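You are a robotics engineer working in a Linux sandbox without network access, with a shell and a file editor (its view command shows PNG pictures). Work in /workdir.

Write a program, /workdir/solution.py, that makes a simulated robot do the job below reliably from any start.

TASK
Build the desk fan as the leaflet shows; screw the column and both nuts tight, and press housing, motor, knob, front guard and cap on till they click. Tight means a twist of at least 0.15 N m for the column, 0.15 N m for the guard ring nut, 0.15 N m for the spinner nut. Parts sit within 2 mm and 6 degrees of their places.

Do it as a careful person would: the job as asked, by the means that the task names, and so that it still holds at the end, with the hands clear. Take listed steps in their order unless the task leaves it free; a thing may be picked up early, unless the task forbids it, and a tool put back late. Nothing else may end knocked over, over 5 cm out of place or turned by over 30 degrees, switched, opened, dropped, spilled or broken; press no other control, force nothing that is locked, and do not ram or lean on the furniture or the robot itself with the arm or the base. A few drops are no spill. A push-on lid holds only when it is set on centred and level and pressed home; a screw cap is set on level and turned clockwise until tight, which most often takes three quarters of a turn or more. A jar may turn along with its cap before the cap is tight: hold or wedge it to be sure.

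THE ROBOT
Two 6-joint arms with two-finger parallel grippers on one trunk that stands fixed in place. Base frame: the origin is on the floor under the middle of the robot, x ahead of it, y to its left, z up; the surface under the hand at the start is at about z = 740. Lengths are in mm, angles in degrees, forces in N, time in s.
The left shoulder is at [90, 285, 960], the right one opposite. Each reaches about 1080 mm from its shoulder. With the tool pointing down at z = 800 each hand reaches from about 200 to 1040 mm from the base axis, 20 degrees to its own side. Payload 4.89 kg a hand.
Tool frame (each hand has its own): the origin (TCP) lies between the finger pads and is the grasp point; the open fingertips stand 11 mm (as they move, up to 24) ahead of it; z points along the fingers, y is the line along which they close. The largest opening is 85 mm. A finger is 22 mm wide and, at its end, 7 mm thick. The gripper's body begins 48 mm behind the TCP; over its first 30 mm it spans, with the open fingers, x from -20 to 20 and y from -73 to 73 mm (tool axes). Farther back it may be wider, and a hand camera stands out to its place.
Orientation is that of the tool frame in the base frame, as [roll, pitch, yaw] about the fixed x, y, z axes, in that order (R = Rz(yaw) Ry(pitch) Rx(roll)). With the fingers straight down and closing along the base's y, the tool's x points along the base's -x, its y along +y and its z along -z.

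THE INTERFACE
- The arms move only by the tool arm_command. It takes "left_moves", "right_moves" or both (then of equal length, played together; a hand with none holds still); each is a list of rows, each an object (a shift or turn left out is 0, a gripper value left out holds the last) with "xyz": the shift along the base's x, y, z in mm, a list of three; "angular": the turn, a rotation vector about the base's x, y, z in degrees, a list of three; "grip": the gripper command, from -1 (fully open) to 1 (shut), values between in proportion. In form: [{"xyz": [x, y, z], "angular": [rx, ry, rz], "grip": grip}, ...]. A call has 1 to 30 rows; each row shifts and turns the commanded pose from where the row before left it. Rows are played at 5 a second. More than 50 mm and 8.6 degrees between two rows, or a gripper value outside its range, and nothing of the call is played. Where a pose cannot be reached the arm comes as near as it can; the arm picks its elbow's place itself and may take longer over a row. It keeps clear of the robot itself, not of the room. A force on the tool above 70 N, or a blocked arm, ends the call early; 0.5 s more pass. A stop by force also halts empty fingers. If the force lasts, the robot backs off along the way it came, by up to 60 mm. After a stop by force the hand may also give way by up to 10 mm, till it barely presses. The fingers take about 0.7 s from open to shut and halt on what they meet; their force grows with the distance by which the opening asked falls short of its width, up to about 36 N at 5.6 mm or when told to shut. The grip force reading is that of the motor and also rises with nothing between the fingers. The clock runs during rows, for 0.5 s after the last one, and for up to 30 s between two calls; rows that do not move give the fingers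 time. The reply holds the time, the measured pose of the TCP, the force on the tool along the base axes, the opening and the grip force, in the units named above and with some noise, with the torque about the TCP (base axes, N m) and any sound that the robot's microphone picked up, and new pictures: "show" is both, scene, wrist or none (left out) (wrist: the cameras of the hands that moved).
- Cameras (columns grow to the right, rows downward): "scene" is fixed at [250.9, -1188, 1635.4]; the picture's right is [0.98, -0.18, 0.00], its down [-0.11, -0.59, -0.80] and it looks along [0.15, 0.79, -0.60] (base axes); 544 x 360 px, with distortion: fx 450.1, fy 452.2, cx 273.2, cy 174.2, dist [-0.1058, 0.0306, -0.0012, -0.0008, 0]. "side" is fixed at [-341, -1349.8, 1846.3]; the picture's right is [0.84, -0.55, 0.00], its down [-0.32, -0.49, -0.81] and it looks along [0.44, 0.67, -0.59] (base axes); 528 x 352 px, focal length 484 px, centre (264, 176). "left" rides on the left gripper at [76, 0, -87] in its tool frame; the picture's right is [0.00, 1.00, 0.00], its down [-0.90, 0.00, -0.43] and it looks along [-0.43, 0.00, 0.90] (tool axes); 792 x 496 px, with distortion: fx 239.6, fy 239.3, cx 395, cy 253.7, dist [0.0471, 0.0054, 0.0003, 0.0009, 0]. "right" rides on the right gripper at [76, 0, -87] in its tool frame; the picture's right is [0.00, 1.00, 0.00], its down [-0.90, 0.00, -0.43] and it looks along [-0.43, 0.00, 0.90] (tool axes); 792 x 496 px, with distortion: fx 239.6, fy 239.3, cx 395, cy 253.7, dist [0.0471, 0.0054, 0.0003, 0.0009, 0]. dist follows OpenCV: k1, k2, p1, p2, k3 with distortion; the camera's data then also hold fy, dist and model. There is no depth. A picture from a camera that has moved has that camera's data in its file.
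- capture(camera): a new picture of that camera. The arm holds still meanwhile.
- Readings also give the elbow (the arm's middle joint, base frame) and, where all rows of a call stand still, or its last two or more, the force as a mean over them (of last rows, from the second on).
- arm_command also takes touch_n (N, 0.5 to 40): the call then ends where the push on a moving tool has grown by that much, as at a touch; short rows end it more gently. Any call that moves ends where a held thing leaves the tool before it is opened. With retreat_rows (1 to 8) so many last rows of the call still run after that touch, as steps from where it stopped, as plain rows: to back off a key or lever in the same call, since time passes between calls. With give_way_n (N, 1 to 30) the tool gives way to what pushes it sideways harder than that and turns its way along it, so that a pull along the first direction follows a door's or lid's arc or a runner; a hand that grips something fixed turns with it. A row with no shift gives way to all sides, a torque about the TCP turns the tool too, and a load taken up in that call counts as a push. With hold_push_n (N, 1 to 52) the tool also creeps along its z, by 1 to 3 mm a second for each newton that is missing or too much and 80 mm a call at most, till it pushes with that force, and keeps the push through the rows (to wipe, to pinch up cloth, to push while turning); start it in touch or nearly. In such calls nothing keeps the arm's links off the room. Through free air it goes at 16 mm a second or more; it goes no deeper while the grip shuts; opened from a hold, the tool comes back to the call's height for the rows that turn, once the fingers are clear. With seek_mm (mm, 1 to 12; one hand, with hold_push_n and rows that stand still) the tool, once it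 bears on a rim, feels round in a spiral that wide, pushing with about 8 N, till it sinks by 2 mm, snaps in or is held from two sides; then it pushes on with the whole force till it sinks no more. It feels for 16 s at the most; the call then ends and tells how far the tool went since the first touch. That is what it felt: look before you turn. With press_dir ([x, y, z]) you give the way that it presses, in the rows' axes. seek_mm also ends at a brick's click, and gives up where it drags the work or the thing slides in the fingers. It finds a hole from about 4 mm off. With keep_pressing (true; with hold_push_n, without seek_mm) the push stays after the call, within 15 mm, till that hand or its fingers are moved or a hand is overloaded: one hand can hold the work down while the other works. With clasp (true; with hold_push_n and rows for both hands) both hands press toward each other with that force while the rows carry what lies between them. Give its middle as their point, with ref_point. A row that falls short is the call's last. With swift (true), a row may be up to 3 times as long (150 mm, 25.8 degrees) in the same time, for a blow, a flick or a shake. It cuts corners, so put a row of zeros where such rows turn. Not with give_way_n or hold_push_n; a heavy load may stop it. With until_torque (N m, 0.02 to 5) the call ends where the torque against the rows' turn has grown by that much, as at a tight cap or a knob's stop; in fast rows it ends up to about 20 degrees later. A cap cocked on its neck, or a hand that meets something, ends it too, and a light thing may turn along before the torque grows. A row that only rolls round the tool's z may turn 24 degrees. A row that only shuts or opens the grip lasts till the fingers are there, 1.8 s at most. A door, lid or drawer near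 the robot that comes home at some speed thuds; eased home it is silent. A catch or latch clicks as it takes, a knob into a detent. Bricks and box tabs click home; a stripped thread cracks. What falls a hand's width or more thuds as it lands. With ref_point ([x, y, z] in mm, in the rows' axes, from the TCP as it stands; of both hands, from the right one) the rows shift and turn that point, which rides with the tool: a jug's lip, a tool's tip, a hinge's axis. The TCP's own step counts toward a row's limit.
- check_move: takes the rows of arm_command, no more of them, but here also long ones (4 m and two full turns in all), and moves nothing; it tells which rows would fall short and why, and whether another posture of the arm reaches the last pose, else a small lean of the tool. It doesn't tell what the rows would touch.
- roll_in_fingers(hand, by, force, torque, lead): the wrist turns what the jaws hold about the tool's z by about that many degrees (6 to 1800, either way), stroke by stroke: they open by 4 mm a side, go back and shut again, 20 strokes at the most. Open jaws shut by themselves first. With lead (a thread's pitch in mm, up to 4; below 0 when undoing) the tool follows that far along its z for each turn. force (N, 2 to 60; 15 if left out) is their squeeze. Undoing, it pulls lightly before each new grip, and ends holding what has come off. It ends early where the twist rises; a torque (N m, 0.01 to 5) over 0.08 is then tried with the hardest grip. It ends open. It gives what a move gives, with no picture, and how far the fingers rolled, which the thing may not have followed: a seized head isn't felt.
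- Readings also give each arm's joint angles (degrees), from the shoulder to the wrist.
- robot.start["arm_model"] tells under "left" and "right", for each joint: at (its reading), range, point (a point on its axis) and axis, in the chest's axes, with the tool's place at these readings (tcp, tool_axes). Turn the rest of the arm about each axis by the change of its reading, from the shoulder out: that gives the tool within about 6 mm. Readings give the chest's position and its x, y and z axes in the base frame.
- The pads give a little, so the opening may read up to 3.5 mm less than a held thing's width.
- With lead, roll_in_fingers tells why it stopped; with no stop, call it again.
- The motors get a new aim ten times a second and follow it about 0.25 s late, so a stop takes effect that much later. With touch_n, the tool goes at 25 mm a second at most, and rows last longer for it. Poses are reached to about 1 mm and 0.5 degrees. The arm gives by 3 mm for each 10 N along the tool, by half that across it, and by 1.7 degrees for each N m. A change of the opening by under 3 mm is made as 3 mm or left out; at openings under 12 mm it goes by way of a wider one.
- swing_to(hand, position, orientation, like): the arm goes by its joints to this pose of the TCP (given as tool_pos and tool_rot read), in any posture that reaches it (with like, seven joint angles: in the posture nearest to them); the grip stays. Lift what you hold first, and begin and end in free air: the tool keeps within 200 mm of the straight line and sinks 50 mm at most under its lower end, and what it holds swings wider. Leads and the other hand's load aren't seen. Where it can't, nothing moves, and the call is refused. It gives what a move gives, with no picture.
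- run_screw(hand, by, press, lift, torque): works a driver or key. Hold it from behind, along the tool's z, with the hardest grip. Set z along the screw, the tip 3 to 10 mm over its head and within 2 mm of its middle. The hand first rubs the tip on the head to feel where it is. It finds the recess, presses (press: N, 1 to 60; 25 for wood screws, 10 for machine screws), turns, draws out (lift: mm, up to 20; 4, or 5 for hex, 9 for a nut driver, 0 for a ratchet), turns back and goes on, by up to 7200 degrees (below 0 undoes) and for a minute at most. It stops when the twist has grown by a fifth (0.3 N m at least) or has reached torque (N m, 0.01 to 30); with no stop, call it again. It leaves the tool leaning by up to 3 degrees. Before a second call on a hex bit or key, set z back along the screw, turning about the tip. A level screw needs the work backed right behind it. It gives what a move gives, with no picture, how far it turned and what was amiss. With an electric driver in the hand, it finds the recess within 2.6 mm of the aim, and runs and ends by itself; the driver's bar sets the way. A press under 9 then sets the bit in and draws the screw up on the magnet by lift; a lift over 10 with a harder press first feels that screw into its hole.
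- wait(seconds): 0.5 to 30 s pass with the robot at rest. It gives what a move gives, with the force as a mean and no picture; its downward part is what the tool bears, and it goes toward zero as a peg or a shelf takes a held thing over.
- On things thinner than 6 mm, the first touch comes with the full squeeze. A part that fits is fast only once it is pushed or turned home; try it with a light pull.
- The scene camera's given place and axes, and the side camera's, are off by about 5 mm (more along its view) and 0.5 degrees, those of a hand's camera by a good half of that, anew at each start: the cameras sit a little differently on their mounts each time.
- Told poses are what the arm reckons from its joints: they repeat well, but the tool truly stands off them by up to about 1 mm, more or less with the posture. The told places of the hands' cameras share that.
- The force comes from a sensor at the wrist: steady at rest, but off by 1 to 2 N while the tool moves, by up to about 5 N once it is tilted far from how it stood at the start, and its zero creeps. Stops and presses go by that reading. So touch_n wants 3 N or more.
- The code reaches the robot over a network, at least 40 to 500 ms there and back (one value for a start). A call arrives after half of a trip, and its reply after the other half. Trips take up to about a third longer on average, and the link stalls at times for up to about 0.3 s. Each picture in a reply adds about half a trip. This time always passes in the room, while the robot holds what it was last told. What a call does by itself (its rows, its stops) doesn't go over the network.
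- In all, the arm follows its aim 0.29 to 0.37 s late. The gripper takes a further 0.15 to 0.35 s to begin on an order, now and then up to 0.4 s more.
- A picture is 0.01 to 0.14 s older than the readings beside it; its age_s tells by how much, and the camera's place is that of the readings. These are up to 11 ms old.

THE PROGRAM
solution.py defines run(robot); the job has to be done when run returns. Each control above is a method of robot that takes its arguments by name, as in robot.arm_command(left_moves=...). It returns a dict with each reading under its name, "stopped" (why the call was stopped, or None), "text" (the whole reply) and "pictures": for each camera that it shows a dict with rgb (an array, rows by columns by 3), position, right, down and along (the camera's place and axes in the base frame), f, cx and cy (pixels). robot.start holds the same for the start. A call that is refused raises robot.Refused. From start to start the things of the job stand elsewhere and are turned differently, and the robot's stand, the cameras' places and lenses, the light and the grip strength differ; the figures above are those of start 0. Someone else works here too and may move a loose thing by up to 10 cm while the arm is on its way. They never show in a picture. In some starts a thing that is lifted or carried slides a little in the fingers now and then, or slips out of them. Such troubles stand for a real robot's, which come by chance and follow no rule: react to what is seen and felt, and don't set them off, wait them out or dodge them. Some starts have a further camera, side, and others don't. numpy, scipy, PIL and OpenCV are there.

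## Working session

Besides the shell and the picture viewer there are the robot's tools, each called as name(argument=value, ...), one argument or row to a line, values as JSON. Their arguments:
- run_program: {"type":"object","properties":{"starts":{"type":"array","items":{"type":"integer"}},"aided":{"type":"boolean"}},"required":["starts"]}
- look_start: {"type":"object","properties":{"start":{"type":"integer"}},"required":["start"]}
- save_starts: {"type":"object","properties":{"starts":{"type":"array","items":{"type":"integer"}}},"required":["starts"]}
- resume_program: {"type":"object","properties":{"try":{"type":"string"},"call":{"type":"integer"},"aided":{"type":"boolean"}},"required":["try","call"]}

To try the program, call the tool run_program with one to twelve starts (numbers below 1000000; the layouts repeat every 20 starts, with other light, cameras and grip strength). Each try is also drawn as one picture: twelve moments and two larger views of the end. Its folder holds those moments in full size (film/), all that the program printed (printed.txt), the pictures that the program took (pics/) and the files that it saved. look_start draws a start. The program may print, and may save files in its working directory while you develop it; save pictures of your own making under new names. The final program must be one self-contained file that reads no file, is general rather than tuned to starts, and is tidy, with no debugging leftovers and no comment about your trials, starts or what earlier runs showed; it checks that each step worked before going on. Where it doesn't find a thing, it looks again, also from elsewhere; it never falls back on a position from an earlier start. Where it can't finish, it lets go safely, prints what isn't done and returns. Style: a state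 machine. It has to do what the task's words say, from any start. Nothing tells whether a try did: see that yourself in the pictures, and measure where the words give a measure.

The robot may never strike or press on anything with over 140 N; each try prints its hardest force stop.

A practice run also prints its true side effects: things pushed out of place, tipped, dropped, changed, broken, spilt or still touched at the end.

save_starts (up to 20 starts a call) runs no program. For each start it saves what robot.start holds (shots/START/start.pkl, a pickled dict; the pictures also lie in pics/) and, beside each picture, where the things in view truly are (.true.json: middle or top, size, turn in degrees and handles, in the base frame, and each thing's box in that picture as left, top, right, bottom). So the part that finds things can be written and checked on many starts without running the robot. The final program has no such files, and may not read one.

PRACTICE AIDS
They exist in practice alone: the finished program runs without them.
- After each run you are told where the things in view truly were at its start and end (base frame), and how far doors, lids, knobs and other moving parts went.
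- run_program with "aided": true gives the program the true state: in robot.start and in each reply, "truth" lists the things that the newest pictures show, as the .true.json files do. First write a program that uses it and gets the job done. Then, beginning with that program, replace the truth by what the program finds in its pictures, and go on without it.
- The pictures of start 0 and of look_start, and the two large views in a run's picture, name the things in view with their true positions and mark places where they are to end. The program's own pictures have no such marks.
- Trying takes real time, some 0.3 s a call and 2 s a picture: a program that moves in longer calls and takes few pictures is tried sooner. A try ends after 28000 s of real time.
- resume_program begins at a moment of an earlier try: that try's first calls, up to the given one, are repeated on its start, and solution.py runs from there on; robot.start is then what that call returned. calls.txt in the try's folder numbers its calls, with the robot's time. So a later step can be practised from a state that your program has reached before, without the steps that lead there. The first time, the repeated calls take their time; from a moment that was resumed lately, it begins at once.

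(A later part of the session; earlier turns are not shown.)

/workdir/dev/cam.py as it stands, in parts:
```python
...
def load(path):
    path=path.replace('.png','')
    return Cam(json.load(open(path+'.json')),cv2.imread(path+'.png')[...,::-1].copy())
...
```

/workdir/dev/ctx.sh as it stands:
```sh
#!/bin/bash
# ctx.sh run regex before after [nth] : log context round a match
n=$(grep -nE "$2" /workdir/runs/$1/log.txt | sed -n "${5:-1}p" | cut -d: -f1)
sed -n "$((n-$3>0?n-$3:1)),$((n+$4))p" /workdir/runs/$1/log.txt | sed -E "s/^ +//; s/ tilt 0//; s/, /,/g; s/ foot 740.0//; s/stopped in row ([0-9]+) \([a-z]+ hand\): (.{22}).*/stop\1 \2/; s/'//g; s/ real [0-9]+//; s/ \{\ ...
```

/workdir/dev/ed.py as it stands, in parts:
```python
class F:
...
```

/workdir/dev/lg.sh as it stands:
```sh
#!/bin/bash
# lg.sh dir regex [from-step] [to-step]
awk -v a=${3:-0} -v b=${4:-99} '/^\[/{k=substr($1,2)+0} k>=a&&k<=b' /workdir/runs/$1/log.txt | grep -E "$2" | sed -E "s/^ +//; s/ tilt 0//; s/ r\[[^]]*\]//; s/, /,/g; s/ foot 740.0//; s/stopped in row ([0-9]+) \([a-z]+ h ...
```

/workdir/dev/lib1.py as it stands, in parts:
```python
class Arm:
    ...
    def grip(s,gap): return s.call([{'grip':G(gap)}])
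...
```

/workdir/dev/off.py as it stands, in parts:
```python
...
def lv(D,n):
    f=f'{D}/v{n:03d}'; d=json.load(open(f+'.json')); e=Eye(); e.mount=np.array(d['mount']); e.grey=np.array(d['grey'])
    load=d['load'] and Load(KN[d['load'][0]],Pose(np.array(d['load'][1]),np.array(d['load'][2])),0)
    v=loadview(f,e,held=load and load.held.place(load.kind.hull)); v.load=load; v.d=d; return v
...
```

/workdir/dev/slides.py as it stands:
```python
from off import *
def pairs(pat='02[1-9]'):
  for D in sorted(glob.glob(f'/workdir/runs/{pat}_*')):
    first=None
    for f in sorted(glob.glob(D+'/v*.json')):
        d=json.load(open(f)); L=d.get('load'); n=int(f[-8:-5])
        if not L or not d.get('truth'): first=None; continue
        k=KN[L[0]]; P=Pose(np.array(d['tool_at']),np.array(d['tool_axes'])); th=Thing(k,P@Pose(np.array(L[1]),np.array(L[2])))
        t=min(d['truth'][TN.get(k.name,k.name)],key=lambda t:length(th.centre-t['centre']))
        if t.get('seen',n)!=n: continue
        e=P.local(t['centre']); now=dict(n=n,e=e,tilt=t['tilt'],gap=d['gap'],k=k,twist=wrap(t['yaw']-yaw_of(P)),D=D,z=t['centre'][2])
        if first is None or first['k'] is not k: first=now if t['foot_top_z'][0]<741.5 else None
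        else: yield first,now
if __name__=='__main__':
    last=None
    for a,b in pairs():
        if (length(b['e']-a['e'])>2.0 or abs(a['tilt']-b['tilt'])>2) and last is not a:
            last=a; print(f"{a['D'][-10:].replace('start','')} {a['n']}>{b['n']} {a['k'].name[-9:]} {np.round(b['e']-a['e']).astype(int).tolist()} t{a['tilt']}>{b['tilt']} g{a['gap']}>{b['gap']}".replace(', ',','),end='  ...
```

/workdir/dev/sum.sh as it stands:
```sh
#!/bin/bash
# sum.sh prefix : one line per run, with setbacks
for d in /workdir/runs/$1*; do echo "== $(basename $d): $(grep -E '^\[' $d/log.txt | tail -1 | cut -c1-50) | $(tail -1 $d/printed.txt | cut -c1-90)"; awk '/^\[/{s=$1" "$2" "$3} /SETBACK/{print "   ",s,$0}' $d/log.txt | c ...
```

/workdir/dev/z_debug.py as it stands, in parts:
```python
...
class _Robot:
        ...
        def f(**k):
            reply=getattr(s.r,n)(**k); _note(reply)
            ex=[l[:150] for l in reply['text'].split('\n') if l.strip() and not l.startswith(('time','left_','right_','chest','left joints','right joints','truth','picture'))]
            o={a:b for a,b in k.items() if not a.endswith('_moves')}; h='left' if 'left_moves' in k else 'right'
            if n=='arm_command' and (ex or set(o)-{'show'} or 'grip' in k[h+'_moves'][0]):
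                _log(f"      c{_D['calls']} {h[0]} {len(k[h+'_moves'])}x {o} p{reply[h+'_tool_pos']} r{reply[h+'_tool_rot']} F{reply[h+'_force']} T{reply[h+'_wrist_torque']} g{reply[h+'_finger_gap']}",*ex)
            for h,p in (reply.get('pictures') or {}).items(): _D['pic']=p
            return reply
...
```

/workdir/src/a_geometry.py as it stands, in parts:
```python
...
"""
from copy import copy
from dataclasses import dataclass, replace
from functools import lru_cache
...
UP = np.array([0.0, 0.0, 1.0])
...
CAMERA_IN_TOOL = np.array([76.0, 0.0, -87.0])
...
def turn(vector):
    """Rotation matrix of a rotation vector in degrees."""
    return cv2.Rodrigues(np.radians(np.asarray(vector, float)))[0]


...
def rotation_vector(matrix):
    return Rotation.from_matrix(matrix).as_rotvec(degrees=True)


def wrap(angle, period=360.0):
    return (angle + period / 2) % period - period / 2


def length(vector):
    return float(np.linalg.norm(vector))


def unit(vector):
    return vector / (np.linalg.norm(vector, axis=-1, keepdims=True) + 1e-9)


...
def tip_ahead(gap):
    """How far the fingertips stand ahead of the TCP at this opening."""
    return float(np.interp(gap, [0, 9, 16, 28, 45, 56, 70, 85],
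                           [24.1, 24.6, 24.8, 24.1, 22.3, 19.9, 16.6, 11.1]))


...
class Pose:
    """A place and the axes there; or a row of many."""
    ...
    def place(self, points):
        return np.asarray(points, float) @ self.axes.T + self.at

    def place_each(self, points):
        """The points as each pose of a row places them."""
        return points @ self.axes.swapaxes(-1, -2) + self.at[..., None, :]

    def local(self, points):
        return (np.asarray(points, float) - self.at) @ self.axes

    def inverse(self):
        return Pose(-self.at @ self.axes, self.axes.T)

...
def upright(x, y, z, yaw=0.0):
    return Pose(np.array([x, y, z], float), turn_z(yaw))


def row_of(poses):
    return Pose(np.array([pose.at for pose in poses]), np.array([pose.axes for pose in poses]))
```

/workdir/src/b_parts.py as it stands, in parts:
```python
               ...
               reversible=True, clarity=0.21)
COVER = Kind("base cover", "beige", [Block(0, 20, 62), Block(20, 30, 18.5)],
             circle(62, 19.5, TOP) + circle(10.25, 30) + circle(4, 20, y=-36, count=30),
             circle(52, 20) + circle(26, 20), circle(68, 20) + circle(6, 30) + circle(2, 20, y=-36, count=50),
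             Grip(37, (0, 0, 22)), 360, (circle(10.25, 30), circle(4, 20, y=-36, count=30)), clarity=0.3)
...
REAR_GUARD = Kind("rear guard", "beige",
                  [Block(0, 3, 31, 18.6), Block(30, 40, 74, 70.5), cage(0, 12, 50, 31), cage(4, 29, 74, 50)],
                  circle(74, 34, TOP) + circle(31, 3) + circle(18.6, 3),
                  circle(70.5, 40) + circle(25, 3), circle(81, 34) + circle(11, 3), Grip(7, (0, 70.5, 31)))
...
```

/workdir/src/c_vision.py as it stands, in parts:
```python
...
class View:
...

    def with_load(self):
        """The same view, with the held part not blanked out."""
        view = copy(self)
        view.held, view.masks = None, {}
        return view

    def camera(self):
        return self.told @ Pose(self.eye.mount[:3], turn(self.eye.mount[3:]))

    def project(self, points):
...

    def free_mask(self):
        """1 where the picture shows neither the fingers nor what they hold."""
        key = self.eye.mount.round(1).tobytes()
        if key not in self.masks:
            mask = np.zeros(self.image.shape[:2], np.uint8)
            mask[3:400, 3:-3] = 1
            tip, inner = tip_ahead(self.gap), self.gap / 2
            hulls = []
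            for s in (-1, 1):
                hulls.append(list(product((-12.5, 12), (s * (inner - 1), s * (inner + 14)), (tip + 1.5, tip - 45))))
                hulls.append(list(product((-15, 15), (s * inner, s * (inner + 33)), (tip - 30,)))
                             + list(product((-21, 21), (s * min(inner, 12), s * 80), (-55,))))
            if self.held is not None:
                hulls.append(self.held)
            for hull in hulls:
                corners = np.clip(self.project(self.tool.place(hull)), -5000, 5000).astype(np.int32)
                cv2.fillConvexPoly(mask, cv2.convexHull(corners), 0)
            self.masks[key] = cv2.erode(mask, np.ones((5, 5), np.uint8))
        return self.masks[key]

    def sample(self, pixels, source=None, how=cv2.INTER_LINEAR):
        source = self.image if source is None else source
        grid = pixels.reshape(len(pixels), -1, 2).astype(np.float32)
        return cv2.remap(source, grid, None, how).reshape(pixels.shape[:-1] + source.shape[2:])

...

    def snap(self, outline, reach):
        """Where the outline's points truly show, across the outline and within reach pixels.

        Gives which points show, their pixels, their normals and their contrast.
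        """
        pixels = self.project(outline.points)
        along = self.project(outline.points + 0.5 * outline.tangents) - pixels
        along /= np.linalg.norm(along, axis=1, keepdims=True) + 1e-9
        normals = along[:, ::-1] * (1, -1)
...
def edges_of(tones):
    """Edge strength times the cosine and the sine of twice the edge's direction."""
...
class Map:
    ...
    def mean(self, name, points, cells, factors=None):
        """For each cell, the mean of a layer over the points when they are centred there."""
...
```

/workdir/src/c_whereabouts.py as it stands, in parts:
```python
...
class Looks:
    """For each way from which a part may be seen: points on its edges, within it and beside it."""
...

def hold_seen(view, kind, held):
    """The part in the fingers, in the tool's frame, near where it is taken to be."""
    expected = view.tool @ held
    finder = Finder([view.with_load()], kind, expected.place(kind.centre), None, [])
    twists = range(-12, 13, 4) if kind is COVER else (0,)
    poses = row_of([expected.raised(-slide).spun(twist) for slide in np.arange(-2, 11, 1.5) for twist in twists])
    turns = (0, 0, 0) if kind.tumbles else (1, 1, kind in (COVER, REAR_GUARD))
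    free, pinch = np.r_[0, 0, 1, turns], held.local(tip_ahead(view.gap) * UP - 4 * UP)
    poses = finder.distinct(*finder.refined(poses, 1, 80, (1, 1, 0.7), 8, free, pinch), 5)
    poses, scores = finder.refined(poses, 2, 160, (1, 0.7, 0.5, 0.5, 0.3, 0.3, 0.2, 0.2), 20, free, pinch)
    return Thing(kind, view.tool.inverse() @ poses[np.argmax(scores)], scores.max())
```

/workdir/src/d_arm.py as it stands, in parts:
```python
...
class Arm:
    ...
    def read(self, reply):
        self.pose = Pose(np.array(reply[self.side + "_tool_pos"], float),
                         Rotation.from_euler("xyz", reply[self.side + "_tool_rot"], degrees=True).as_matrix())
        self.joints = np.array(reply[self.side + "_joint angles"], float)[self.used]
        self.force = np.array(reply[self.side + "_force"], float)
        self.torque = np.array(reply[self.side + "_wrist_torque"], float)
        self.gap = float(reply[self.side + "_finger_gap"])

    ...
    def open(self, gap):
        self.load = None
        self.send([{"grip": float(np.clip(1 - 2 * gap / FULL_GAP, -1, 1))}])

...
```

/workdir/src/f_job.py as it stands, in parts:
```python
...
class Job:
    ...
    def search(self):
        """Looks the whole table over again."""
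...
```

View /tmp/m.png

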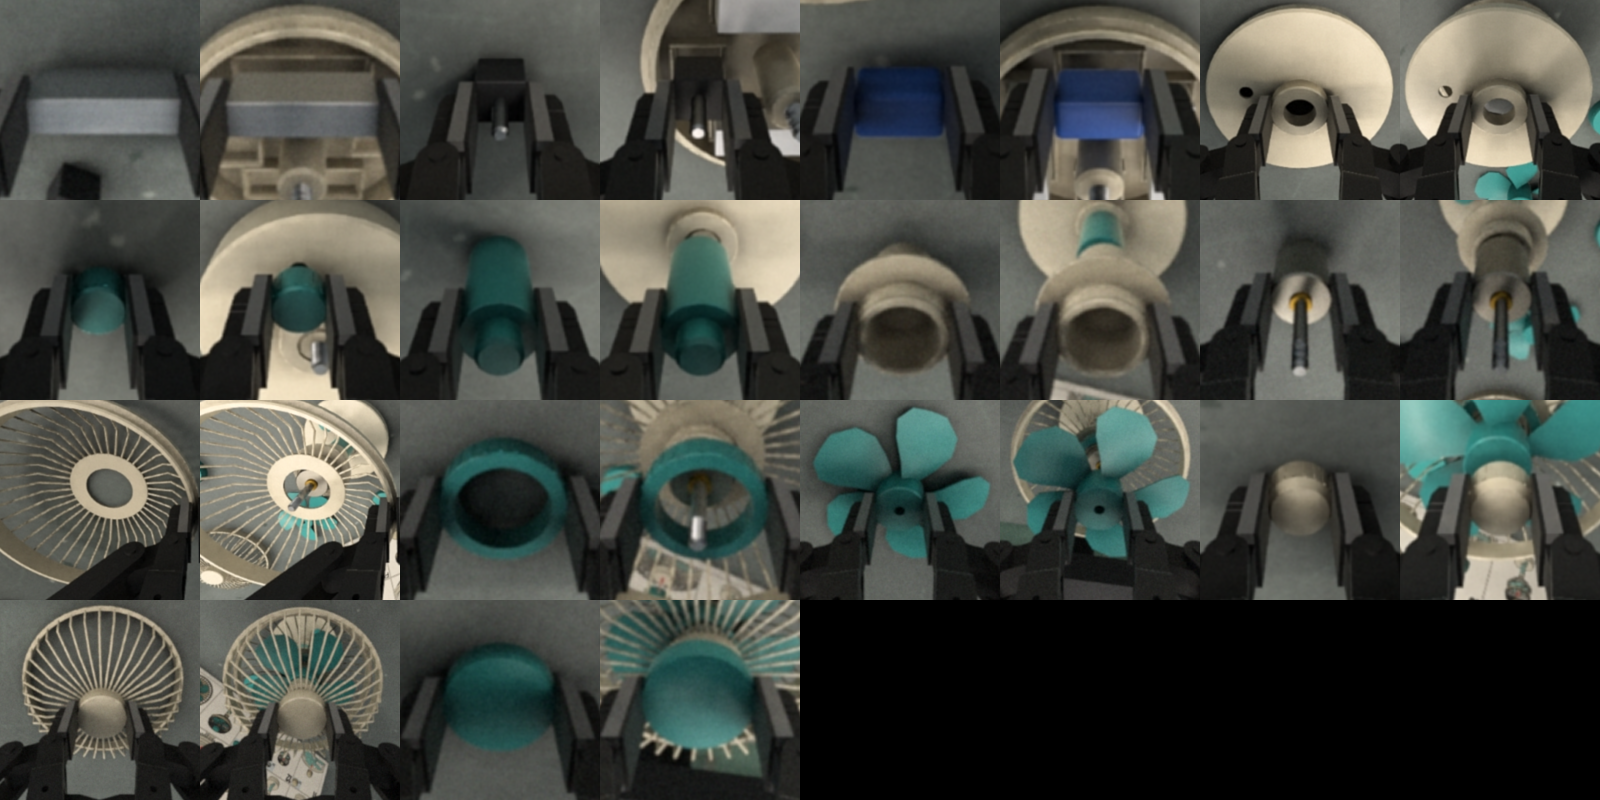

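```bash
cd /workdir/dev; cat > e17.py <<'E'
from ed import F
with F('src/c_whereabouts.py') as f:
    s=f.s if hasattr(f,'s') else None
E
cat ed.py; python3 - <<'E'
p='/workdir/src/c_whereabouts.py'; s=open(p).read(); s=s[:s.index('def hold_seen')]
s+='''def hold_seen(before, after, load):
    """The part's pose in the tool's frame, by how its edges have moved since the fingers closed on it.

    Also gives how alike the two views then are, from 0 to 1.
    """
    kind, looks, held = load.kind, Looks(load.kind), load.held
    edges = looks.edges[np.argmax(looks.WAYS @ unit(held.local(CAMERA_IN_TOOL) - kind.centre))]
    edges = np.vstack([edges] + [hole.points for hole in kind.holes if kind.period])
    points = edges.repeat(16, 0) + np.random.default_rng(0).uniform(-1.5, 1.5, (16 * len(edges), 3))
    first, second = (view.edges_beside_fingers() for view in (before, after))

    def shown(view, source, poses):
        return view.sample(view.project(view.tool.place(poses.place_each(points))), source)

    strength = np.linalg.norm(shown(before, first, row_of([held]))[0], axis=-1)
    points = points[np.argsort(-strength)[:len(points) // 4]]
    pattern = shown(before, first, row_of([held]))

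    def best(poses):
        scores = (shown(after, second, row_of(poses)) * pattern).sum((1, 2)) / ((pattern ** 2).sum() + 1e-6)
        return poses[np.argmax(scores)], scores.max()

    pinch = upright(0, 0, tip_ahead(load.width) - 5)
    tilts = (0,) if kind.tumbles else range(-6, 7)
    held, likeness = best([pinch @ Pose(slide * UP, turn([0, tilt, 0])) @ pinch.inverse() @ held
                           for slide in np.arange(-3, 12, 0.4) for tilt in tilts])
    if kind is COVER:
        held, likeness = best([held @ upright(0, 0, 0, twist) for twist in np.arange(-25, 25, 0.5)])
    return held, likeness


'''
open(p,'w').write(s)
p='/workdir/src/c_vision.py'; s=open(p).read()
a=s.index('    def with_load'); b=s.index('    def camera(self)')
s=s[:a]+s[b:]
s=s.replace('''    def free_mask(self):
        """1 where the picture shows neither the fingers nor what they hold."""
        key = self.eye.mount.round(1).tobytes()''','''    def free_mask(self, hide_load=True):
        """1 where the picture shows neither the fingers nor what they hold."""
        key = self.eye.mount.round(1).tobytes(), hide_load''').replace("            if self.held is not None:\n","            if self.held is not None and hide_load:\n")
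s=s.replace('''    def snap(self, outline, reach):''','''    def edges_beside_fingers(self):
        return np.dstack(edges_of(np.log(self.image + 8))) * self.free_mask(False)[..., None]

    def snap(self, outline, reach):''')
open(p,'w').write(s)
p='/workdir/src/a_geometry.py'; s=open(p).read(); open(p,'w').write(s.replace('from copy import copy\n',''))
E
cat > hs.py <<'E'
from slides import *
import multiprocessing as mp
cv2.setNumThreads(1)
def one(p):
    a,b=p; va,vb=lv(a['D'],a['n']),lv(b['D'],b['n']); k=a['k']; H=va.load.held; t0=time.process_time(); va.load.width=k.grip.width
    N,s=hold_seen(va,vb,va.load)
    d=N.place(k.centre)-H.place(k.centre); tw=rotation_vector(H.axes.T@N.axes)
    return k.name,a['D'][-10:]+f":{a['n']}>{b['n']}",d,b['e']-a['e'],tw,wrap(b['twist']-a['twist']),s,time.process_time()-t0,(a['tilt'],b['tilt'])
if __name__=='__main__':
    P=sorted([p for p in pairs(sys.argv[1]) if __import__('re').search(sys.argv[2],p[0]['k'].name)],key=lambda p:p[0]['k'].name); R=mp.Pool(2).map(one,P,8); r1=lambda x:str(np.round(x,1).tolist()).replace(' ','')
    for k in sorted({r[0] for r in R}):
        Q=[r for r in R if r[0]==k]; dz=np.array([r[2][2]-r[3][2] for r in Q])
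        print(k[-9:],len(Q),'dz err',r1([dz.mean(),dz.std(),abs(dz).max()]),'like %.2f %.2f'%(min(r[6] for r in Q),np.median([r[6] for r in Q])),end=' ;')
        for r in Q:
            if abs(r[2][2]-r[3][2])>1.5 or length(r[4][:2])>2.5 or (k=='base cover' and max(abs(r[4][2]),abs(r[5]))>1.5): print(' ',r[1].replace('start',''),r1(r[2][2]),'true',r1(r[3][2]),'rot',r1([length(r[4][:2]),r[4][2]]),r[8],r1(r[5]) if k=='base cover' else '','%.2f'%r[6],end=';')
        print()
E
time python3 hs.py '02[1-5]' .
```

```text
class F:
    def __init__(s,p): s.p='/workdir/'+p; s.s=open(s.p).read()
    def rep(s,a,b):
        assert s.s.count(a)==1,(s.s.count(a),a); s.s=s.s.replace(a,b); return s
    def between(s,a,b,new):
        i=s.s.index(a); j=s.s.index(b,i) if b else len(s.s); s.s=s.s[:i]+new+s.s[j:]; return s
    def __enter__(s): return s
    def __exit__(s,t,*a):
        if t is None: open(s.p,'w').write(s.s)
st weight 37 dz err [0.0,0.9,2.7] like 0.57 0.68 ;  022_2:27>28 3.0 true 1.3 rot [0.0,0.0] (0, 0)  0.60;  022_2:34>35 -1.8 true -0.2 rot [0.0,0.0] (0, 0)  0.65;  022_7:30>31 1.4 true -0.2 rot [0.0,0.0] (0, 0)  0.57;  025_0:50>51 -1.0 true 1.7 rot [0.0,0.0] (0, 0)  0.78;
ase cover 35 dz err [0.1,0.5,1.3] like 0.46 0.69 ;  022_3:81>82 -0.2 true 0.6 rot [0.0,-1.5] (0, 0) 0.3 0.53;  022_3:81>83 0.2 true 0.3 rot [0.0,-1.5] (0, 0) 0.3 0.46;  022_3:81>84 0.2 true 0.5 rot [0.0,-2.0] (0, 0) 0.2 0.47;  022_7:50>52 0.6 true 0.2 rot [3.0,-0.5] (0, 1) -0.5 0.50;  022_8:44>47 0.6 true 0.5 rot [0.0,-3.0] (0, 0) -3.0 0.76;  025_3:67>68 0.6 true 0.3 rot [0.0,4.5] (0, 0) 6.8 0.54;  025_3:67>69 0.6 true 0.2 rot [0.0,5.0] (0, 1) 7.0 0.55;  025_3:67>70 1.0 true 0.2 rot [0.0,5.0] (0, 1) 6.6 0.57;
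tery pack 17 dz err [-0.2,1.1,2.2] like 0.43 0.63 ;  025_0:67>68 -1.4 true 0.8 rot [0.0,0.0] (0, 0)  0.58;  025_4:39>40 1.4 true -0.5 rot [0.0,0.0] (0, 1)  0.48;
column 14 dz err [0.1,0.4,0.7] like 0.58 0.78 ;
ont guard 28 dz err [-0.0,0.9,2.8] like 0.33 0.66 ;  025_9:123>124 5.4 true 7.2 rot [1.0,0.0] (0, 0)  0.37;  025_9:123>125 9.8 true 7.0 rot [1.0,0.0] (0, 0)  0.33;  025_9:123>126 4.6 true 6.6 rot [1.0,0.0] (0, 0)  0.37;
 ring nut 13 dz err [-0.9,0.7,2.4] like 0.57 0.65 ;  025_4:198>200 -1.4 true 1.0 rot [0.0,0.0] (0, 0)  0.80;
hub cap 8 dz err [0.3,0.7,1.4] like 0.42 0.64 ;
motor 13 dz err [-0.0,0.6,1.4] like 0.48 0.72 ;
r housing 12 dz err [0.0,0.6,1.3] like 0.43 0.65 ;
propeller 11 dz err [0.1,0.5,0.8] like 0.61 0.74 ;  025_0:149>151 0.6 true 0.7 rot [3.0,0.0] (0, 0)  0.61;
ear guard 35 dz err [-0.2,1.0,2.8] like 0.22 0.68 ;  022_7:93>94 -1.4 true 0.1 rot [1.0,0.0] (0, 0)  0.69;  025_0:138>139 -3.0 true -1.1 rot [1.0,0.0] (0, 1)  0.56;  025_0:138>141 -3.0 true -0.9 rot [1.0,0.0] (0, 1)  0.55;  025_4:112>113 4.6 true 2.6 rot [1.0,0.0] (2, 2)  0.52;  025_4:129>133 -3.1 true -5.9 rot [6.0,0.0] (3, 10)  0.22;
peed knob 17 dz err [-0.6,0.8,2.1] like 0.28 0.58 ;  025_3:74>75 -1.4 true 0.6 rot [0.0,0.0] (0, 0)  0.52;  025_3:74>76 -1.8 true 0.3 rot [0.0,0.0] (0, 0)  0.58;  025_3:74>77 -1.8 true 0.3 rot [0.0,0.0] (0, 2)  0.53;
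ed switch 16 dz err [-0.8,1.0,3.0] like 0.35 0.49 ;  025_1:36>37 -1.0 true 0.7 rot [0.0,0.0] (0, 0)  0.47;  025_2:35>36 -1.4 true 0.3 rot [0.0,0.0] (0, 0)  0.53;  025_4:35>36 -2.6 true 0.4 rot [0.0,0.0] (0, 0)  0.48;
inner nut 10 dz err [0.7,0.6,1.5] like 0.48 0.64 ;  025_3:139>140 1.4 true -0.1 rot [0.0,0.0] (0, 0)  0.60;
real	0m18.119s
user	0m30.579s
sys	0m4.530s
```

```bash
cd /workdir/dev; cat > rg.py <<'E'
from slides import *
last=None
for a,b in pairs('02[1-9]'):
    if a['k'] is not REAR_GUARD or a is last: continue
    last=a; v=lv(a['D'],a['n']); w=lv(b['D'],b['n']); c=v.load.held.place(REAR_GUARD.centre); sg=np.sign(c[1])
    f=lambda e:np.round((e-c)*(1,sg,1),1).tolist()
    print(a['D'][-10:],a['n'],'side',sg,'gap',a['gap'],b['gap'],'e0',f(a['e']),'e1',f(b['e']),'tilt',a['tilt'],b['tilt'])
E
python3 rg.py; for r in 025_start0 025_start1 025_start2 025_start3 025_start9; do echo $r; W=130 ./lg.sh $r 'insert|release|SETB|touch_n|hold_push' 9 9 | tail -n +2 | head -7; done
```

```text
21_start12 150 side 1.0 gap 4.1 4.1 e0 [-0.1, -0.9, -1.9] e1 [-0.5, -1.4, -1.6] tilt 3 3
022_start6 93 side -1.0 gap 7.3 7.3 e0 [-0.1, -0.5, 0.0] e1 [0.6, 0.1, -0.5] tilt 0 1
022_start7 93 side -1.0 gap 6.8 6.8 e0 [-0.7, 0.7, -0.0] e1 [-0.9, 1.0, 0.1] tilt 0 0
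022_start8 68 side -1.0 gap 6.3 6.3 e0 [0.6, 0.2, -0.0] e1 [0.2, 0.1, 0.3] tilt 0 0
025_start0 138 side -1.0 gap 5.2 5.2 e0 [-0.1, 0.1, 0.0] e1 [-0.7, 1.1, -1.1] tilt 0 1
025_start1 90 side -1.0 gap 6.5 6.5 e0 [0.6, 0.5, 0.0] e1 [0.8, -0.2, -0.1] tilt 0 0
025_start2 77 side -1.0 gap 5.5 5.5 e0 [0.2, -0.2, -1.0] e1 [0.6, -0.0, -1.0] tilt 1 2
025_start3 115 side -1.0 gap 5.5 5.3 e0 [1.3, 0.3, -0.0] e1 [0.8, -0.0, -0.1] tilt 0 1
025_start3 124 side 1.0 gap 6.4 6.4 e0 [-0.8, 0.3, 0.0] e1 [-0.5, -0.2, 0.2] tilt 0 1
025_start4 101 side 1.0 gap 3.7 3.7 e0 [-0.6, -1.0, -1.9] e1 [-0.3, -0.6, -0.8] tilt 4 3
025_start4 112 side -1.0 gap 6.5 3.1 e0 [-1.0, 0.5, -2.0] e1 [-0.1, -1.0, 0.6] tilt 2 2
025_start4 129 side 1.0 gap 6.5 6.5 e0 [1.5, 1.1, -2.9] e1 [1.5, 0.6, -3.1] tilt 3 3
025_start9 104 side 1.0 gap 6.7 6.7 e0 [-1.5, -0.2, 0.0] e1 [-1.9, -0.0, -0.6] tilt 0 0
025_start0
c526 l 9x {touch_n: 5} p[492.5,28.1,971.1] F[-0.1,0.1,-0.3] T[-0.02,-0.02,0.0] g5.2
c531 l 10x {touch_n: 5} p[492.0,28.1,970.5] F[0.0,0.1,-0.3] T[-0.01,-0.01,-0.01] g5.2
[9] insert c532 t1065 
c533 l 11x {touch_n: 4} p[491.6,28.1,939.1] F[-0.4,-0.2,-0.4] T[0.02,-0.07,-0.01] g5.2
[9] release c533 t1068 h 143.6 (start 144 home 144)
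025_start1
SETBACK the fingers did not close on the rear guard
c367 l 5x {touch_n: 5} p[883.7,315.6,795.3] F[0.2,-0.1,-0.4] T[0.0,0.02,0.03] g22.9
c371 l 9x {touch_n: 5} p[714.1,-44.2,970.3] F[0.7,1.1,-1.1] T[-0.2,0.08,0.02] g6.5
c376 l 10x {touch_n: 5} p[714.5,-43.6,969.5] F[0.0,0.3,-0.7] T[-0.07,-0.02,0.05] g6.5
[9] insert c377 t740 
c382 l 11x {touch_n: 4} p[714.4,-43.9,939.0] F[0.3,0.2,-0.4] T[-0.06,0.03,0.04] g6.5
[9] release c382 t748 h 143.9 (start 144 home 144)
025_start2
c336 l 9x {touch_n: 5} p[689.5,52.9,970.3] F[0.3,0.8,0.3] T[-0.09,0.03,0.01] g5.5
c341 l 9x {touch_n: 5} p[689.7,52.7,969.1] F[0.3,0.9,-0.5] T[-0.1,0.04,0.01] g5.3
[9] insert c342 t704 
c347 l 11x {touch_n: 4} p[690.1,53.3,938.7] F[0.0,1.0,-0.8] T[-0.14,-0.02,0.01] g5.3
[9] release c347 t712 h 143.7 (start 144 home 144)
025_start3
c472 l 9x {touch_n: 5} p[617.5,12.2,970.7] F[0.4,0.0,0.1] T[0.08,0.03,-0.01] g5.3
SETBACK the rear guard has slid in the fingers
c476 l 8x {touch_n: 4} p[703.6,246.9,793.5] F[0.7,0.1,-0.6] T[0.04,0.06,-0.01] g5.3 stop8 the force on
c496 l 5x {touch_n: 5} p[660.0,242.9,794.7] F[0.4,0.1,0.2] T[0.02,0.02,-0.01] g23.2
c500 l 10x {touch_n: 5} p[581.8,22.5,969.9] F[1.0,-0.2,0.2] T[0.1,0.14,-0.01] g6.4
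c505 l 10x {touch_n: 5} p[582.0,21.9,969.4] F[0.6,0.2,-0.5] T[0.04,0.06,0.01] g6.4
[9] insert c506 t1110 
025_start9
c417 l 10x {touch_n: 5} p[560.2,-56.6,970.4] F[0.1,0.6,-0.2] T[-0.13,0.04,0.03] g6.7
c422 l 10x {touch_n: 5} p[560.9,-56.8,969.8] F[-0.9,0.8,-0.6] T[-0.14,-0.11,0.01] g6.7
[9] insert c423 t857 
c428 l 11x {touch_n: 4} p[560.2,-56.6,939.1] F[-0.6,0.2,-0.2] T[-0.04,-0.07,0.02] g6.7
[9] release c428 t865 h 144.1 (start 144 home 144)
```

```bash
cd /workdir; python3 - <<'E'
import re,glob,collections
D=collections.defaultdict(list)
for f in glob.glob('runs/02[1-5]*/log.txt'):
    prev=''
    for l in open(f):
        m=re.match(r'\[(\d+)\] (\w+) .*',l)
        if m:
            h=re.search(r' h ([\d.]+) \(start ([\d.]+) home ([\d.]+)',l)
            if h: D[(int(m[1]),m[2])].append(round(float(h[1])-float(h[2] if prev=='insert' else h[3]),1))
            prev=m[2]
for k in sorted(D): v=sorted(D[k]); print(k,len(v),v[:2],v[len(v)//2],v[-3:])
E
cd dev; ./sum.sh 025 12 | cut -c1-110
```

```text
(0, 'release') 15 [-0.2, -0.1] 0.0 [0.2, 0.2, 2.3]
(1, 'release') 14 [-0.4, -0.3] 0.0 [0.3, 0.4, 2.0]
(2, 'release') 14 [-0.2, -0.1] 0.0 [0.2, 0.3, 0.3]
(3, 'release') 12 [-0.3, -0.1] 0.2 [1.4, 1.7, 1.9]
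(4, 'release') 12 [-0.2, -0.2] 0.0 [0.1, 0.3, 0.4]
(5, 'press') 12 [-0.3, 0.0] 0.2 [0.3, 0.3, 0.4]
(5, 'release') 12 [-0.3, -0.2] 0.1 [0.1, 0.2, 0.3]
(6, 'release') 10 [-1.0, -0.7] -0.3 [-0.1, 0.3, 0.4]
(6, 'screw') 10 [-0.2, -0.2] 0.2 [0.4, 0.4, 0.6]
(6, 'tighten') 10 [-0.9, -0.7] -0.3 [0.0, 0.4, 0.7]
(7, 'press') 10 [-0.5, -0.5] -0.2 [-0.2, -0.1, 0.0]
(7, 'release') 10 [-3.6, -3.3] -0.5 [-0.4, -0.3, -0.1]
(8, 'press') 10 [0.0, 0.0] 0.3 [0.4, 0.4, 0.6]
(8, 'release') 10 [-0.6, -0.4] 0.1 [0.2, 0.3, 0.3]
(9, 'release') 9 [-0.8, -0.5] -0.2 [0.1, 0.1, 0.5]
(10, 'release') 9 [-2.2, -1.5] -0.8 [-0.5, -0.1, 1.4]
(10, 'screw') 10 [-4.3, -3.9] -0.6 [-0.5, 0.3, 1.5]
(10, 'tighten') 9 [-1.4, -0.9] -0.4 [-0.1, 0.0, 1.9]
(11, 'release') 9 [0.8, 0.9] 1.1 [1.2, 1.2, 1.3]
(12, 'release') 9 [-3.0, -2.1] -0.9 [-0.6, 1.2, 1.8]
(12, 'screw') 9 [0.0, 0.1] 0.2 [0.3, 1.8, 2.0]
(12, 'tighten') 9 [-1.2, -0.7] -0.3 [0.2, 1.3, 1.8]
(13, 'press') 8 [0.0, 0.2] 0.3 [0.5, 0.6, 1.4]
(13, 'release') 8 [-0.3, -0.1] 0.1 [0.1, 0.3, 1.0]
(14, 'press') 7 [0.0, 0.2] 0.5 [0.5, 0.5, 0.8]
(14, 'release') 7 [-0.6, -0.5] -0.3 [-0.2, -0.1, 0.0]
== 025_start0: [15] finish c761 t1528 real 915  | the fan is built
    [1] pick c87   SETBACK the fingers did not close on the ballast weight
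    [1] carry c154   SETBACK the ballast weight has slid in the fingers
    [8] pick c415   SETBACK the fingers did not close on the motor
    [8] study c422   SETBACK the arm does not get to its place
== 025_start1: [15] finish c642 t1291 real 764  | the fan is built
    [8] carry c290   SETBACK the motor slipped out of the fingers
    [9] pick c342   SETBACK the fingers did not close on the rear guard
    [13] carry c544   SETBACK the front guard slipped out of the fingers
== 025_start2: [15] finish c571 t1203 real 689  | the fan is built
== 025_start3: [15] finish c730 t1634 real 888  | the fan is built
    [0] set_up c0   SETBACK the fan's base is not where it was
    [5] insert c249   SETBACK the speed knob does not go into its seat
    [9] carry c470   SETBACK the rear guard has slid in the fingers
== 025_start4: [10] finish c969 t2209 real 1436  | not fitted: guard ring nut, propeller, spinner nut, front g
    [4] inspect c140   SETBACK the base cover is not where it was
    [6] carry c263   SETBACK the column has slid in the fingers
    [9] carry c382   SETBACK the rear guard has slid in the fingers
    [9] carry c415   SETBACK the rear guard has slid in the fingers
    [9] carry c443   SETBACK the rear guard slipped out of the fingers
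    [9] insert c476   SETBACK the rear guard slipped out of the fingers
    [10] carry c577   SETBACK something is in the way
    [10] inspect c595   SETBACK the fan is not where it was
    [10] wind_back c687   SETBACK the guard ring nut does not run down its thread
    [10] choose c723   SETBACK the guard ring nut cannot be taken as it lies
    [10] choose c764   SETBACK the guard ring nut cannot be taken as it lies
    [10] choose c805   SETBACK the guard ring nut cannot be taken as it lies
== 025_start9: [13] finish c889 t1945 real 1201  | not fitted: front guard, hub cap
    [1] carry c89   SETBACK the ballast weight slipped out of the fingers
    [13] insert c583   SETBACK the front guard does not go into its seat
    [13] recover c604   SETBACK the front guard slipped out of the fingers
    [13] pick c659   SETBACK the fingers did not close on the front guard
    [13] pick c681   SETBACK the fingers did not close on the front guard
    [13] pick c702   SETBACK the fingers did not close on the front guard
    [13] pick c760   SETBACK the fingers did not close on the front guard
    [13] pick c782   SETBACK the fingers did not close on the front guard
    [13] pick c803   SETBACK the fingers did not close on the front guard
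    [13] pick c860   SETBACK the fingers did not close on the front guard
    [13] pick c882   SETBACK the fingers did not close on the front guard
```

```bash
cd /workdir; python3 - <<'E'
import re,glob,collections
D=collections.defaultdict(list)
for f in glob.glob('runs/02[3-5]*/log.txt'):
    for l in open(f):
        m=re.match(r'\[(\d+)\] (\w+) .*',l)
        if m: st=(int(m[1]),m[2]); first=True
        m=re.search(r'inhand.* fan ([\d.]+) ([\d.]+) ([\d.]+)',l)
        if m and st[1]=='carry' and first: D[st[0]].append(tuple(map(float,m.groups()))); first=False
import numpy as np
for k in sorted(D): v=np.array(D[k]); print(k,len(v),'sight',v[:,0].min(),v[:,0].max(),'sup',np.sort(v[:,1])[:3],'shift',np.sort(v[:,2])[-3:])
E
cd dev; W=170 ./ctx.sh 025_start4 'insert c476' 0 42 | grep -v '^c.*grip' | cut -c1-170
```

```text
0 6 sight 0.4 0.73 sup [0.71 0.88 0.91] shift [0.1 0.2 0.6]
1 7 sight 0.35 0.68 sup [0.79 0.83 0.88] shift [0.4 0.5 0.6]
2 6 sight 0.25 0.48 sup [0.69 0.83 0.85] shift [0.6 0.7 1.2]
3 6 sight 0.24 0.66 sup [0.71 0.76 0.84] shift [0.5 0.9 1. ]
4 6 sight 0.0 0.0 sup [0. 0. 0.] shift [0. 0. 0.]
5 7 sight 0.19 0.62 sup [0.88 0.96 0.96] shift [0.6 1.1 1.1]
6 7 sight 0.23 0.47 sup [0.92 0.96 0.96] shift [0.7 0.8 0.9]
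7 6 sight 0.36 0.39 sup [1. 1. 1.] shift [0.7 0.7 0.9]
8 6 sight 0.42 0.45 sup [0.84 0.84 0.88] shift [0.7 0.8 1.4]
9 9 sight 0.0 0.01 sup [0. 0. 0.] shift [0.  0.1 0.4]
10 6 sight 0.34 0.38 sup [0.15 0.72 0.75] shift [0.4 0.7 1. ]
11 5 sight 0.15 0.16 sup [0.93 1.   1.  ] shift [0.2 0.3 1. ]
12 5 sight 0.35 0.41 sup [0.91 1.   1.  ] shift [0.2 0.4 0.9]
13 5 sight 0.0 0.0 sup [0. 0. 0.] shift [0. 0. 0.]
14 4 sight 0.42 0.42 sup [0.88 0.92 0.93] shift [0.3 0.6 0.7]
[9] insert c476 t973 
c481 l 11x {touch_n: 4} p[640.2,52.6,947.7] F[1.3,-0.3,1.7] g4.1 stop11 the force on the tool 
c482 l 4x {hold_push_n: 8} p[640.7,52.9,945.9] F[0.5,2.7,5.4] g4.1
c488 l 4x {touch_n: 4} p[640.4,52.8,947.4] F[1.4,-0.6,1.3] g4.1 stop4 the force on the tool 
v133 inhand slid False gap 4.1 err [-0.3,-0.2,-8.8] tyaw -13.0 tilt 10 foot 888.0 fan 0.00 0.00 0.0
c490 l 4x {hold_push_n: 8,seek_mm: 4} p[640.6,58.5,908.7] F[0.8,-0.6,0.6] g0.0 the left tool went since the first touch: [0.5,5.2,-38.0] stop4 the held thing left th
SETBACK the rear guard slipped out of the fingers
[9] recover c490 t999 
c492 l 1x p[640.5,58.1,909.0] F[0.2,-2.3,1.3] g15.3
[9] study c493 t1004 
c494 l 1x p[641.3,60.3,948.7] F[1.1,-0.1,0.3] g85.3
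case_138 rear guard 5 views spot [640.0,-18.0,899.0] FOUND [639.0,-18.0,903.0] t1 score 0.56 err [0.7,-0.3,-1.1] tyaw -12.0 foot 884.0
[9] study c504 t1025 
c505 l 1x p[643.0,-35.0,994.8] F[0.3,0.1,0.8] g85.3
case_143 rear guard 5 views spot [640.0,-13.0,755.0] NONE err [-1.9,3.8,-160.0] tyaw -166.0 tilt 27 foot 860.0
[9] study c515 t1049 
[9] search c515 t1049 
c516 l 1x p[693.9,-9.8,921.5] F[0.0,-0.9,0.3] g85.3
c531 r 1x p[429.5,-369.2,1199.8] F[-0.7,0.9,-0.6] g85.3
stock [(fan,0,[640.0,-18.0],np.float64(1.94)),(ng nut,0,[558.0,-288.0],0.71),(peller,0,[752.0,-170.0],0.42),(er nut,0,[476.0,-292.0],0.79),( guard,0,[774.0,-370.0],0.69),
tile_155 rear guard 4 views spot [512.0,88.0,755.0] FOUND [643.0,-18.0,912.0] t21 score 0.43 err [0.6,-0.6,0.1] tyaw -164.0 tilt 21 foot 867.0
tile_155 rear guard 4 views spot [512.0,-118.0,755.0] FOUND [642.0,-18.0,913.0] t21 score 0.42 err [-0.1,-1.0,1.2] tyaw -164.0 tilt 21 foot 867.0
tile_155 rear guard 4 views spot [512.0,-528.0,755.0] FOUND [551.0,-656.0,803.0] t45 score 0.34 err [-90.9,-639.3,-109.3] tyaw -164.0 tilt 21 foot 867.0
tile_155 rear guard 4 views spot [712.0,88.0,755.0] FOUND [643.0,-18.0,911.0] t22 score 0.41 err [0.8,-0.6,-0.8] tyaw -164.0 tilt 21 foot 867.0
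tile_155 rear guard 4 views spot [712.0,-118.0,755.0] FOUND [642.0,-18.0,912.0] t21 score 0.44 err [0.0,-0.5,-0.2] tyaw -164.0 tilt 21 foot 867.0
[9] study c543 t1101 
c544 r 1x p[439.7,-110.6,1040.1] F[-0.5,0.3,0.0] g85.3
case_160 rear guard 5 views spot [642.0,-18.0,912.0] FOUND [642.0,-18.0,913.0] t21 score 0.51 err [-0.1,-0.6,0.6] tyaw -164.0 tilt 21 foot 867.0
[9] study c554 t1154 
c555 r 1x p[658.9,-19.6,1007.4] F[-1.1,0.7,0.0] g85.3
case_165 rear guard 5 views spot [640.0,-18.0,899.0] FOUND [642.0,-18.0,913.0] t21 score 0.49 err [-0.0,-0.7,0.9] tyaw -164.0 tilt 21 foot 867.0
[9] study c565 t1176 
[9] choose c565 t1176 
[9] advance c565 t1176 
[10] choose c565 t1176 now [([642.0,-17.0,912.0],21)]
[10] inspect c565 t1176 
c566 r 1x p[644.3,-1.0,995.0] F[-0.9,-0.1,-0.1] g65.3
v166 locate fan ok at [633.8,-20.3] yaw 1.7 moved 6.5 sup 0.62 sight 0.80 col 1.00/0.27 err [1.8,-0.3,75.0] tyaw -98.0
v167 locate fan ok at [633.6,-20.1] yaw 1.7 moved 0.3 sup 0.66 sight 0.84 col 0.94/0.22 err [1.6,-0.1,75.0] tyaw -98.0
v168 locate guard ring nut ok at [557.9,-288.9] yaw 0.0 moved 0.7 sup 1.00 sight 1.00 col 1.00/0.00 err [0.9,-0.9,0.5] tyaw -74.0
[10] pick c572 t1191 right guard ring nut aside None
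c575 r 5x {touch_n: 5} p[557.3,-289.1,763.8] F[-0.7,0.8,0.7] g65.3
c576 r 1x p[557.3,-289.2,764.1] F[-0.6,0.5,0.5] g49.0
```

```bash
cd /workdir; grep -h stock runs/025_start0/log.txt | sed "s/'//g; s/, /,/g; s/np.float64//g" | cut -c1-520; grep -E "^\[8\]|motor" runs/025_start0/log.txt | cut -c1-130 | sed -n 3,22p; for f in runs/02[2-5]*/log.txt; do grep stock $f | sed -n 2p | grep -oE "\('(motor|column|er nut|switch|weight)', [0-9]+, [^)]*\)" | sed -E "s/\[.*\], //; s/[(') ]//g" | tr '\n' ' '; echo; done | sort -u | cut -c1-120
```

```text
    stock [(fan,0,[452.0,-34.0],0.38),(weight,0,[302.0,278.0],0.79),(weight,0,[342.0,-62.0],0.73),(switch,0,[350.0,248.0],0.13),(y pack,0,[628.0,324.0],0.56),( cover,0,[432.0,126.0],0.38),(d knob,0,[560.0,60.0],0.53),(column,89,[328.0,380.0],0.4),(ousing,0,[372.0,-204.0],0.58),(motor,89,[298.0,-158.0],0.08),( guard,0,[502.0,334.0],0.62),(ng nut,0,[346.0,-290.0],0.45),(peller,0,[526.0,-200.0],0.22),(er nut,0,[308.0,-398.0],0.76),( guard,0,[514.0,-404.0],0.49),(ub cap,0,[584.0,-58.0],0.61),(er job,0,[497.0,-559.0],0.
    stock [(fan,0,[450.0,-32.0],0.46),(weight,0,[302.0,280.0],0.83),(weight,0,[346.0,-42.0],0.36),(switch,0,[350.0,250.0],0.19),(y pack,0,[628.0,326.0],0.64),( cover,0,[432.0,128.0],0.47),(d knob,0,[560.0,62.0],0.69),(column,89,[328.0,384.0],0.45),(ousing,0,[370.0,-204.0],0.88),(motor,0,[308.0,-396.0],0.52),( guard,0,[502.0,338.0],0.77),(ng nut,0,[344.0,-290.0],0.72),(peller,0,[524.0,-200.0],0.55),(er nut,89,[332.0,-72.0],0.37),( guard,0,[510.0,-404.0],0.61),(ub cap,0,[582.0,-56.0],0.78),(er job,0,[497.0,-559.0],0.
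    stock [(fan,0,[451.0,-30.0],(1.97)),(motor,89,[292.0,-154.0],0.11),( guard,0,[502.0,338.0],0.77),(ng nut,0,[344.0,-290.0],0.72),(peller,0,[524.0,-200.0],0.54),(er nut,0,[304.0,-400.0],0.8),( guard,0,[510.0,-404.0],0.61),(ub cap,0,[582.0,-56.0],0.78),(er job,0,[497.0,-559.0],0.0),(er job,0,[378.0,-568.0],0.0)]
    v100 locate motor housing ok at [370.3, -203.6] yaw -0.0 moved 0.8 sup 0.90 sight 1.00 col 1.00/0.00 err [0.3, 2.4, 0.0] tyaw 
[7] pick c383 t763 real 394 right motor housing tilt 0 aside None
[8] choose c409 t800 real 419 now [([451.0, -31.0, 869.0], 0)]
[8] inspect c409 t800 real 419 
    v106 locate motor ok at [306.5, -397.6] yaw -0.0 moved 2.3 sup 0.50 sight 1.00 col 0.68/0.00 err [25.5, -239.6, 24.0] tyaw 111
[8] pick c415 t814 real 425 left motor tilt 0 aside None
  SETBACK the fingers did not close on the motor
[8] recover c419 t822 real 428 
[8] study c422 t826 real 429 
[8] recover c429 t846 real 436 
[8] study c430 t848 real 437 
[8] search c430 t848 real 437 
    stock [('fan', 0, [451.0, -30.0], np.float64(1.97)), ('motor', 89, [292.0, -154.0], 0.11), (' guard', 0, [502.0, 338.0], 0.77)
    tile_120 motor 4 views spot [338.0, 492.0, 755.0] FOUND [444.0, 378.0, 760.0] t79 score 0.40 err [163.2, 536.0, 5.9] tyaw 111.
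    tile_120 motor 4 views spot [338.0, 288.0, 755.0] FOUND [437.0, 320.0, 763.0] t89 score 0.39 err [155.9, 478.3, 8.6] tyaw 111.
    tile_120 motor 4 views spot [338.0, 82.0, 755.0] FOUND [462.0, -6.0, 891.0] t120 score 0.40 err [180.8, 152.5, 137.1] tyaw 111
    tile_120 motor 4 views spot [338.0, -122.0, 755.0] FOUND [280.0, -155.0, 754.0] t88 score 0.74 err [-0.7, 3.2, 0.5] tyaw 111.0
    tile_120 motor 4 views spot [338.0, -328.0, 755.0] FOUND [435.0, -407.0, 759.0] t85 score 0.33 err [154.3, -249.2, 5.1] tyaw 1
    tile_120 motor 4 views spot [338.0, -532.0, 755.0] FOUND [442.0, -421.0, 767.0] t84 score 0.34 err [161.0, -263.0, 13.2] tyaw 
    tile_120 motor 4 views spot [538.0, 492.0, 755.0] FOUND [561.0, 372.0, 791.0] t59 score 0.40 err [279.7, 530.2, 36.7] tyaw 111

weight,0,0.57 weight,0,0.52 switch,0,0.18 column,89,0.34 motor,0,0.55 ernut,0,0.72 
weight,0,0.77 weight,0,0.76 switch,0,0.27 column,0,0.39 motor,0,0.45 ernut,0,0.75 
weight,0,0.78 weight,0,0.73 switch,0,0.2 column,89,0.44 motor,0,0.67 ernut,0,0.8 
weight,0,0.78 weight,0,0.76 switch,0,0.33 column,0,0.42 motor,0,0.57 ernut,0,0.78 
weight,0,0.78 weight,0,0.78 switch,0,0.2 column,89,0.44 motor,89,0.11 ernut,0,0.74 
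weight,0,0.8 weight,0,0.77 switch,0,0.2 column,0,0.38 motor,89,0.08 ernut,0,0.76 
weight,0,0.81 weight,0,0.75 switch,0,0.17 column,89,0.4 motor,0,0.57 ernut,0,0.8 
weight,0,0.82 weight,0,0.71 switch,0,0.19 column,89,0.41 motor,0,0.63 ernut,0,0.74 
weight,0,0.83 weight,0,0.36 switch,0,0.19 column,89,0.45 motor,0,0.52 ernut,89,0.37 
weight,0,0.84 weight,0,0.79 switch,0,0.21 column,0,0.41 motor,0,0.67 ernut,0,0.81 
weight,0,0.84 weight,0,0.83 switch,0,0.29 column,89,0.49 motor,0,0.63 ernut,0,0.71 
```

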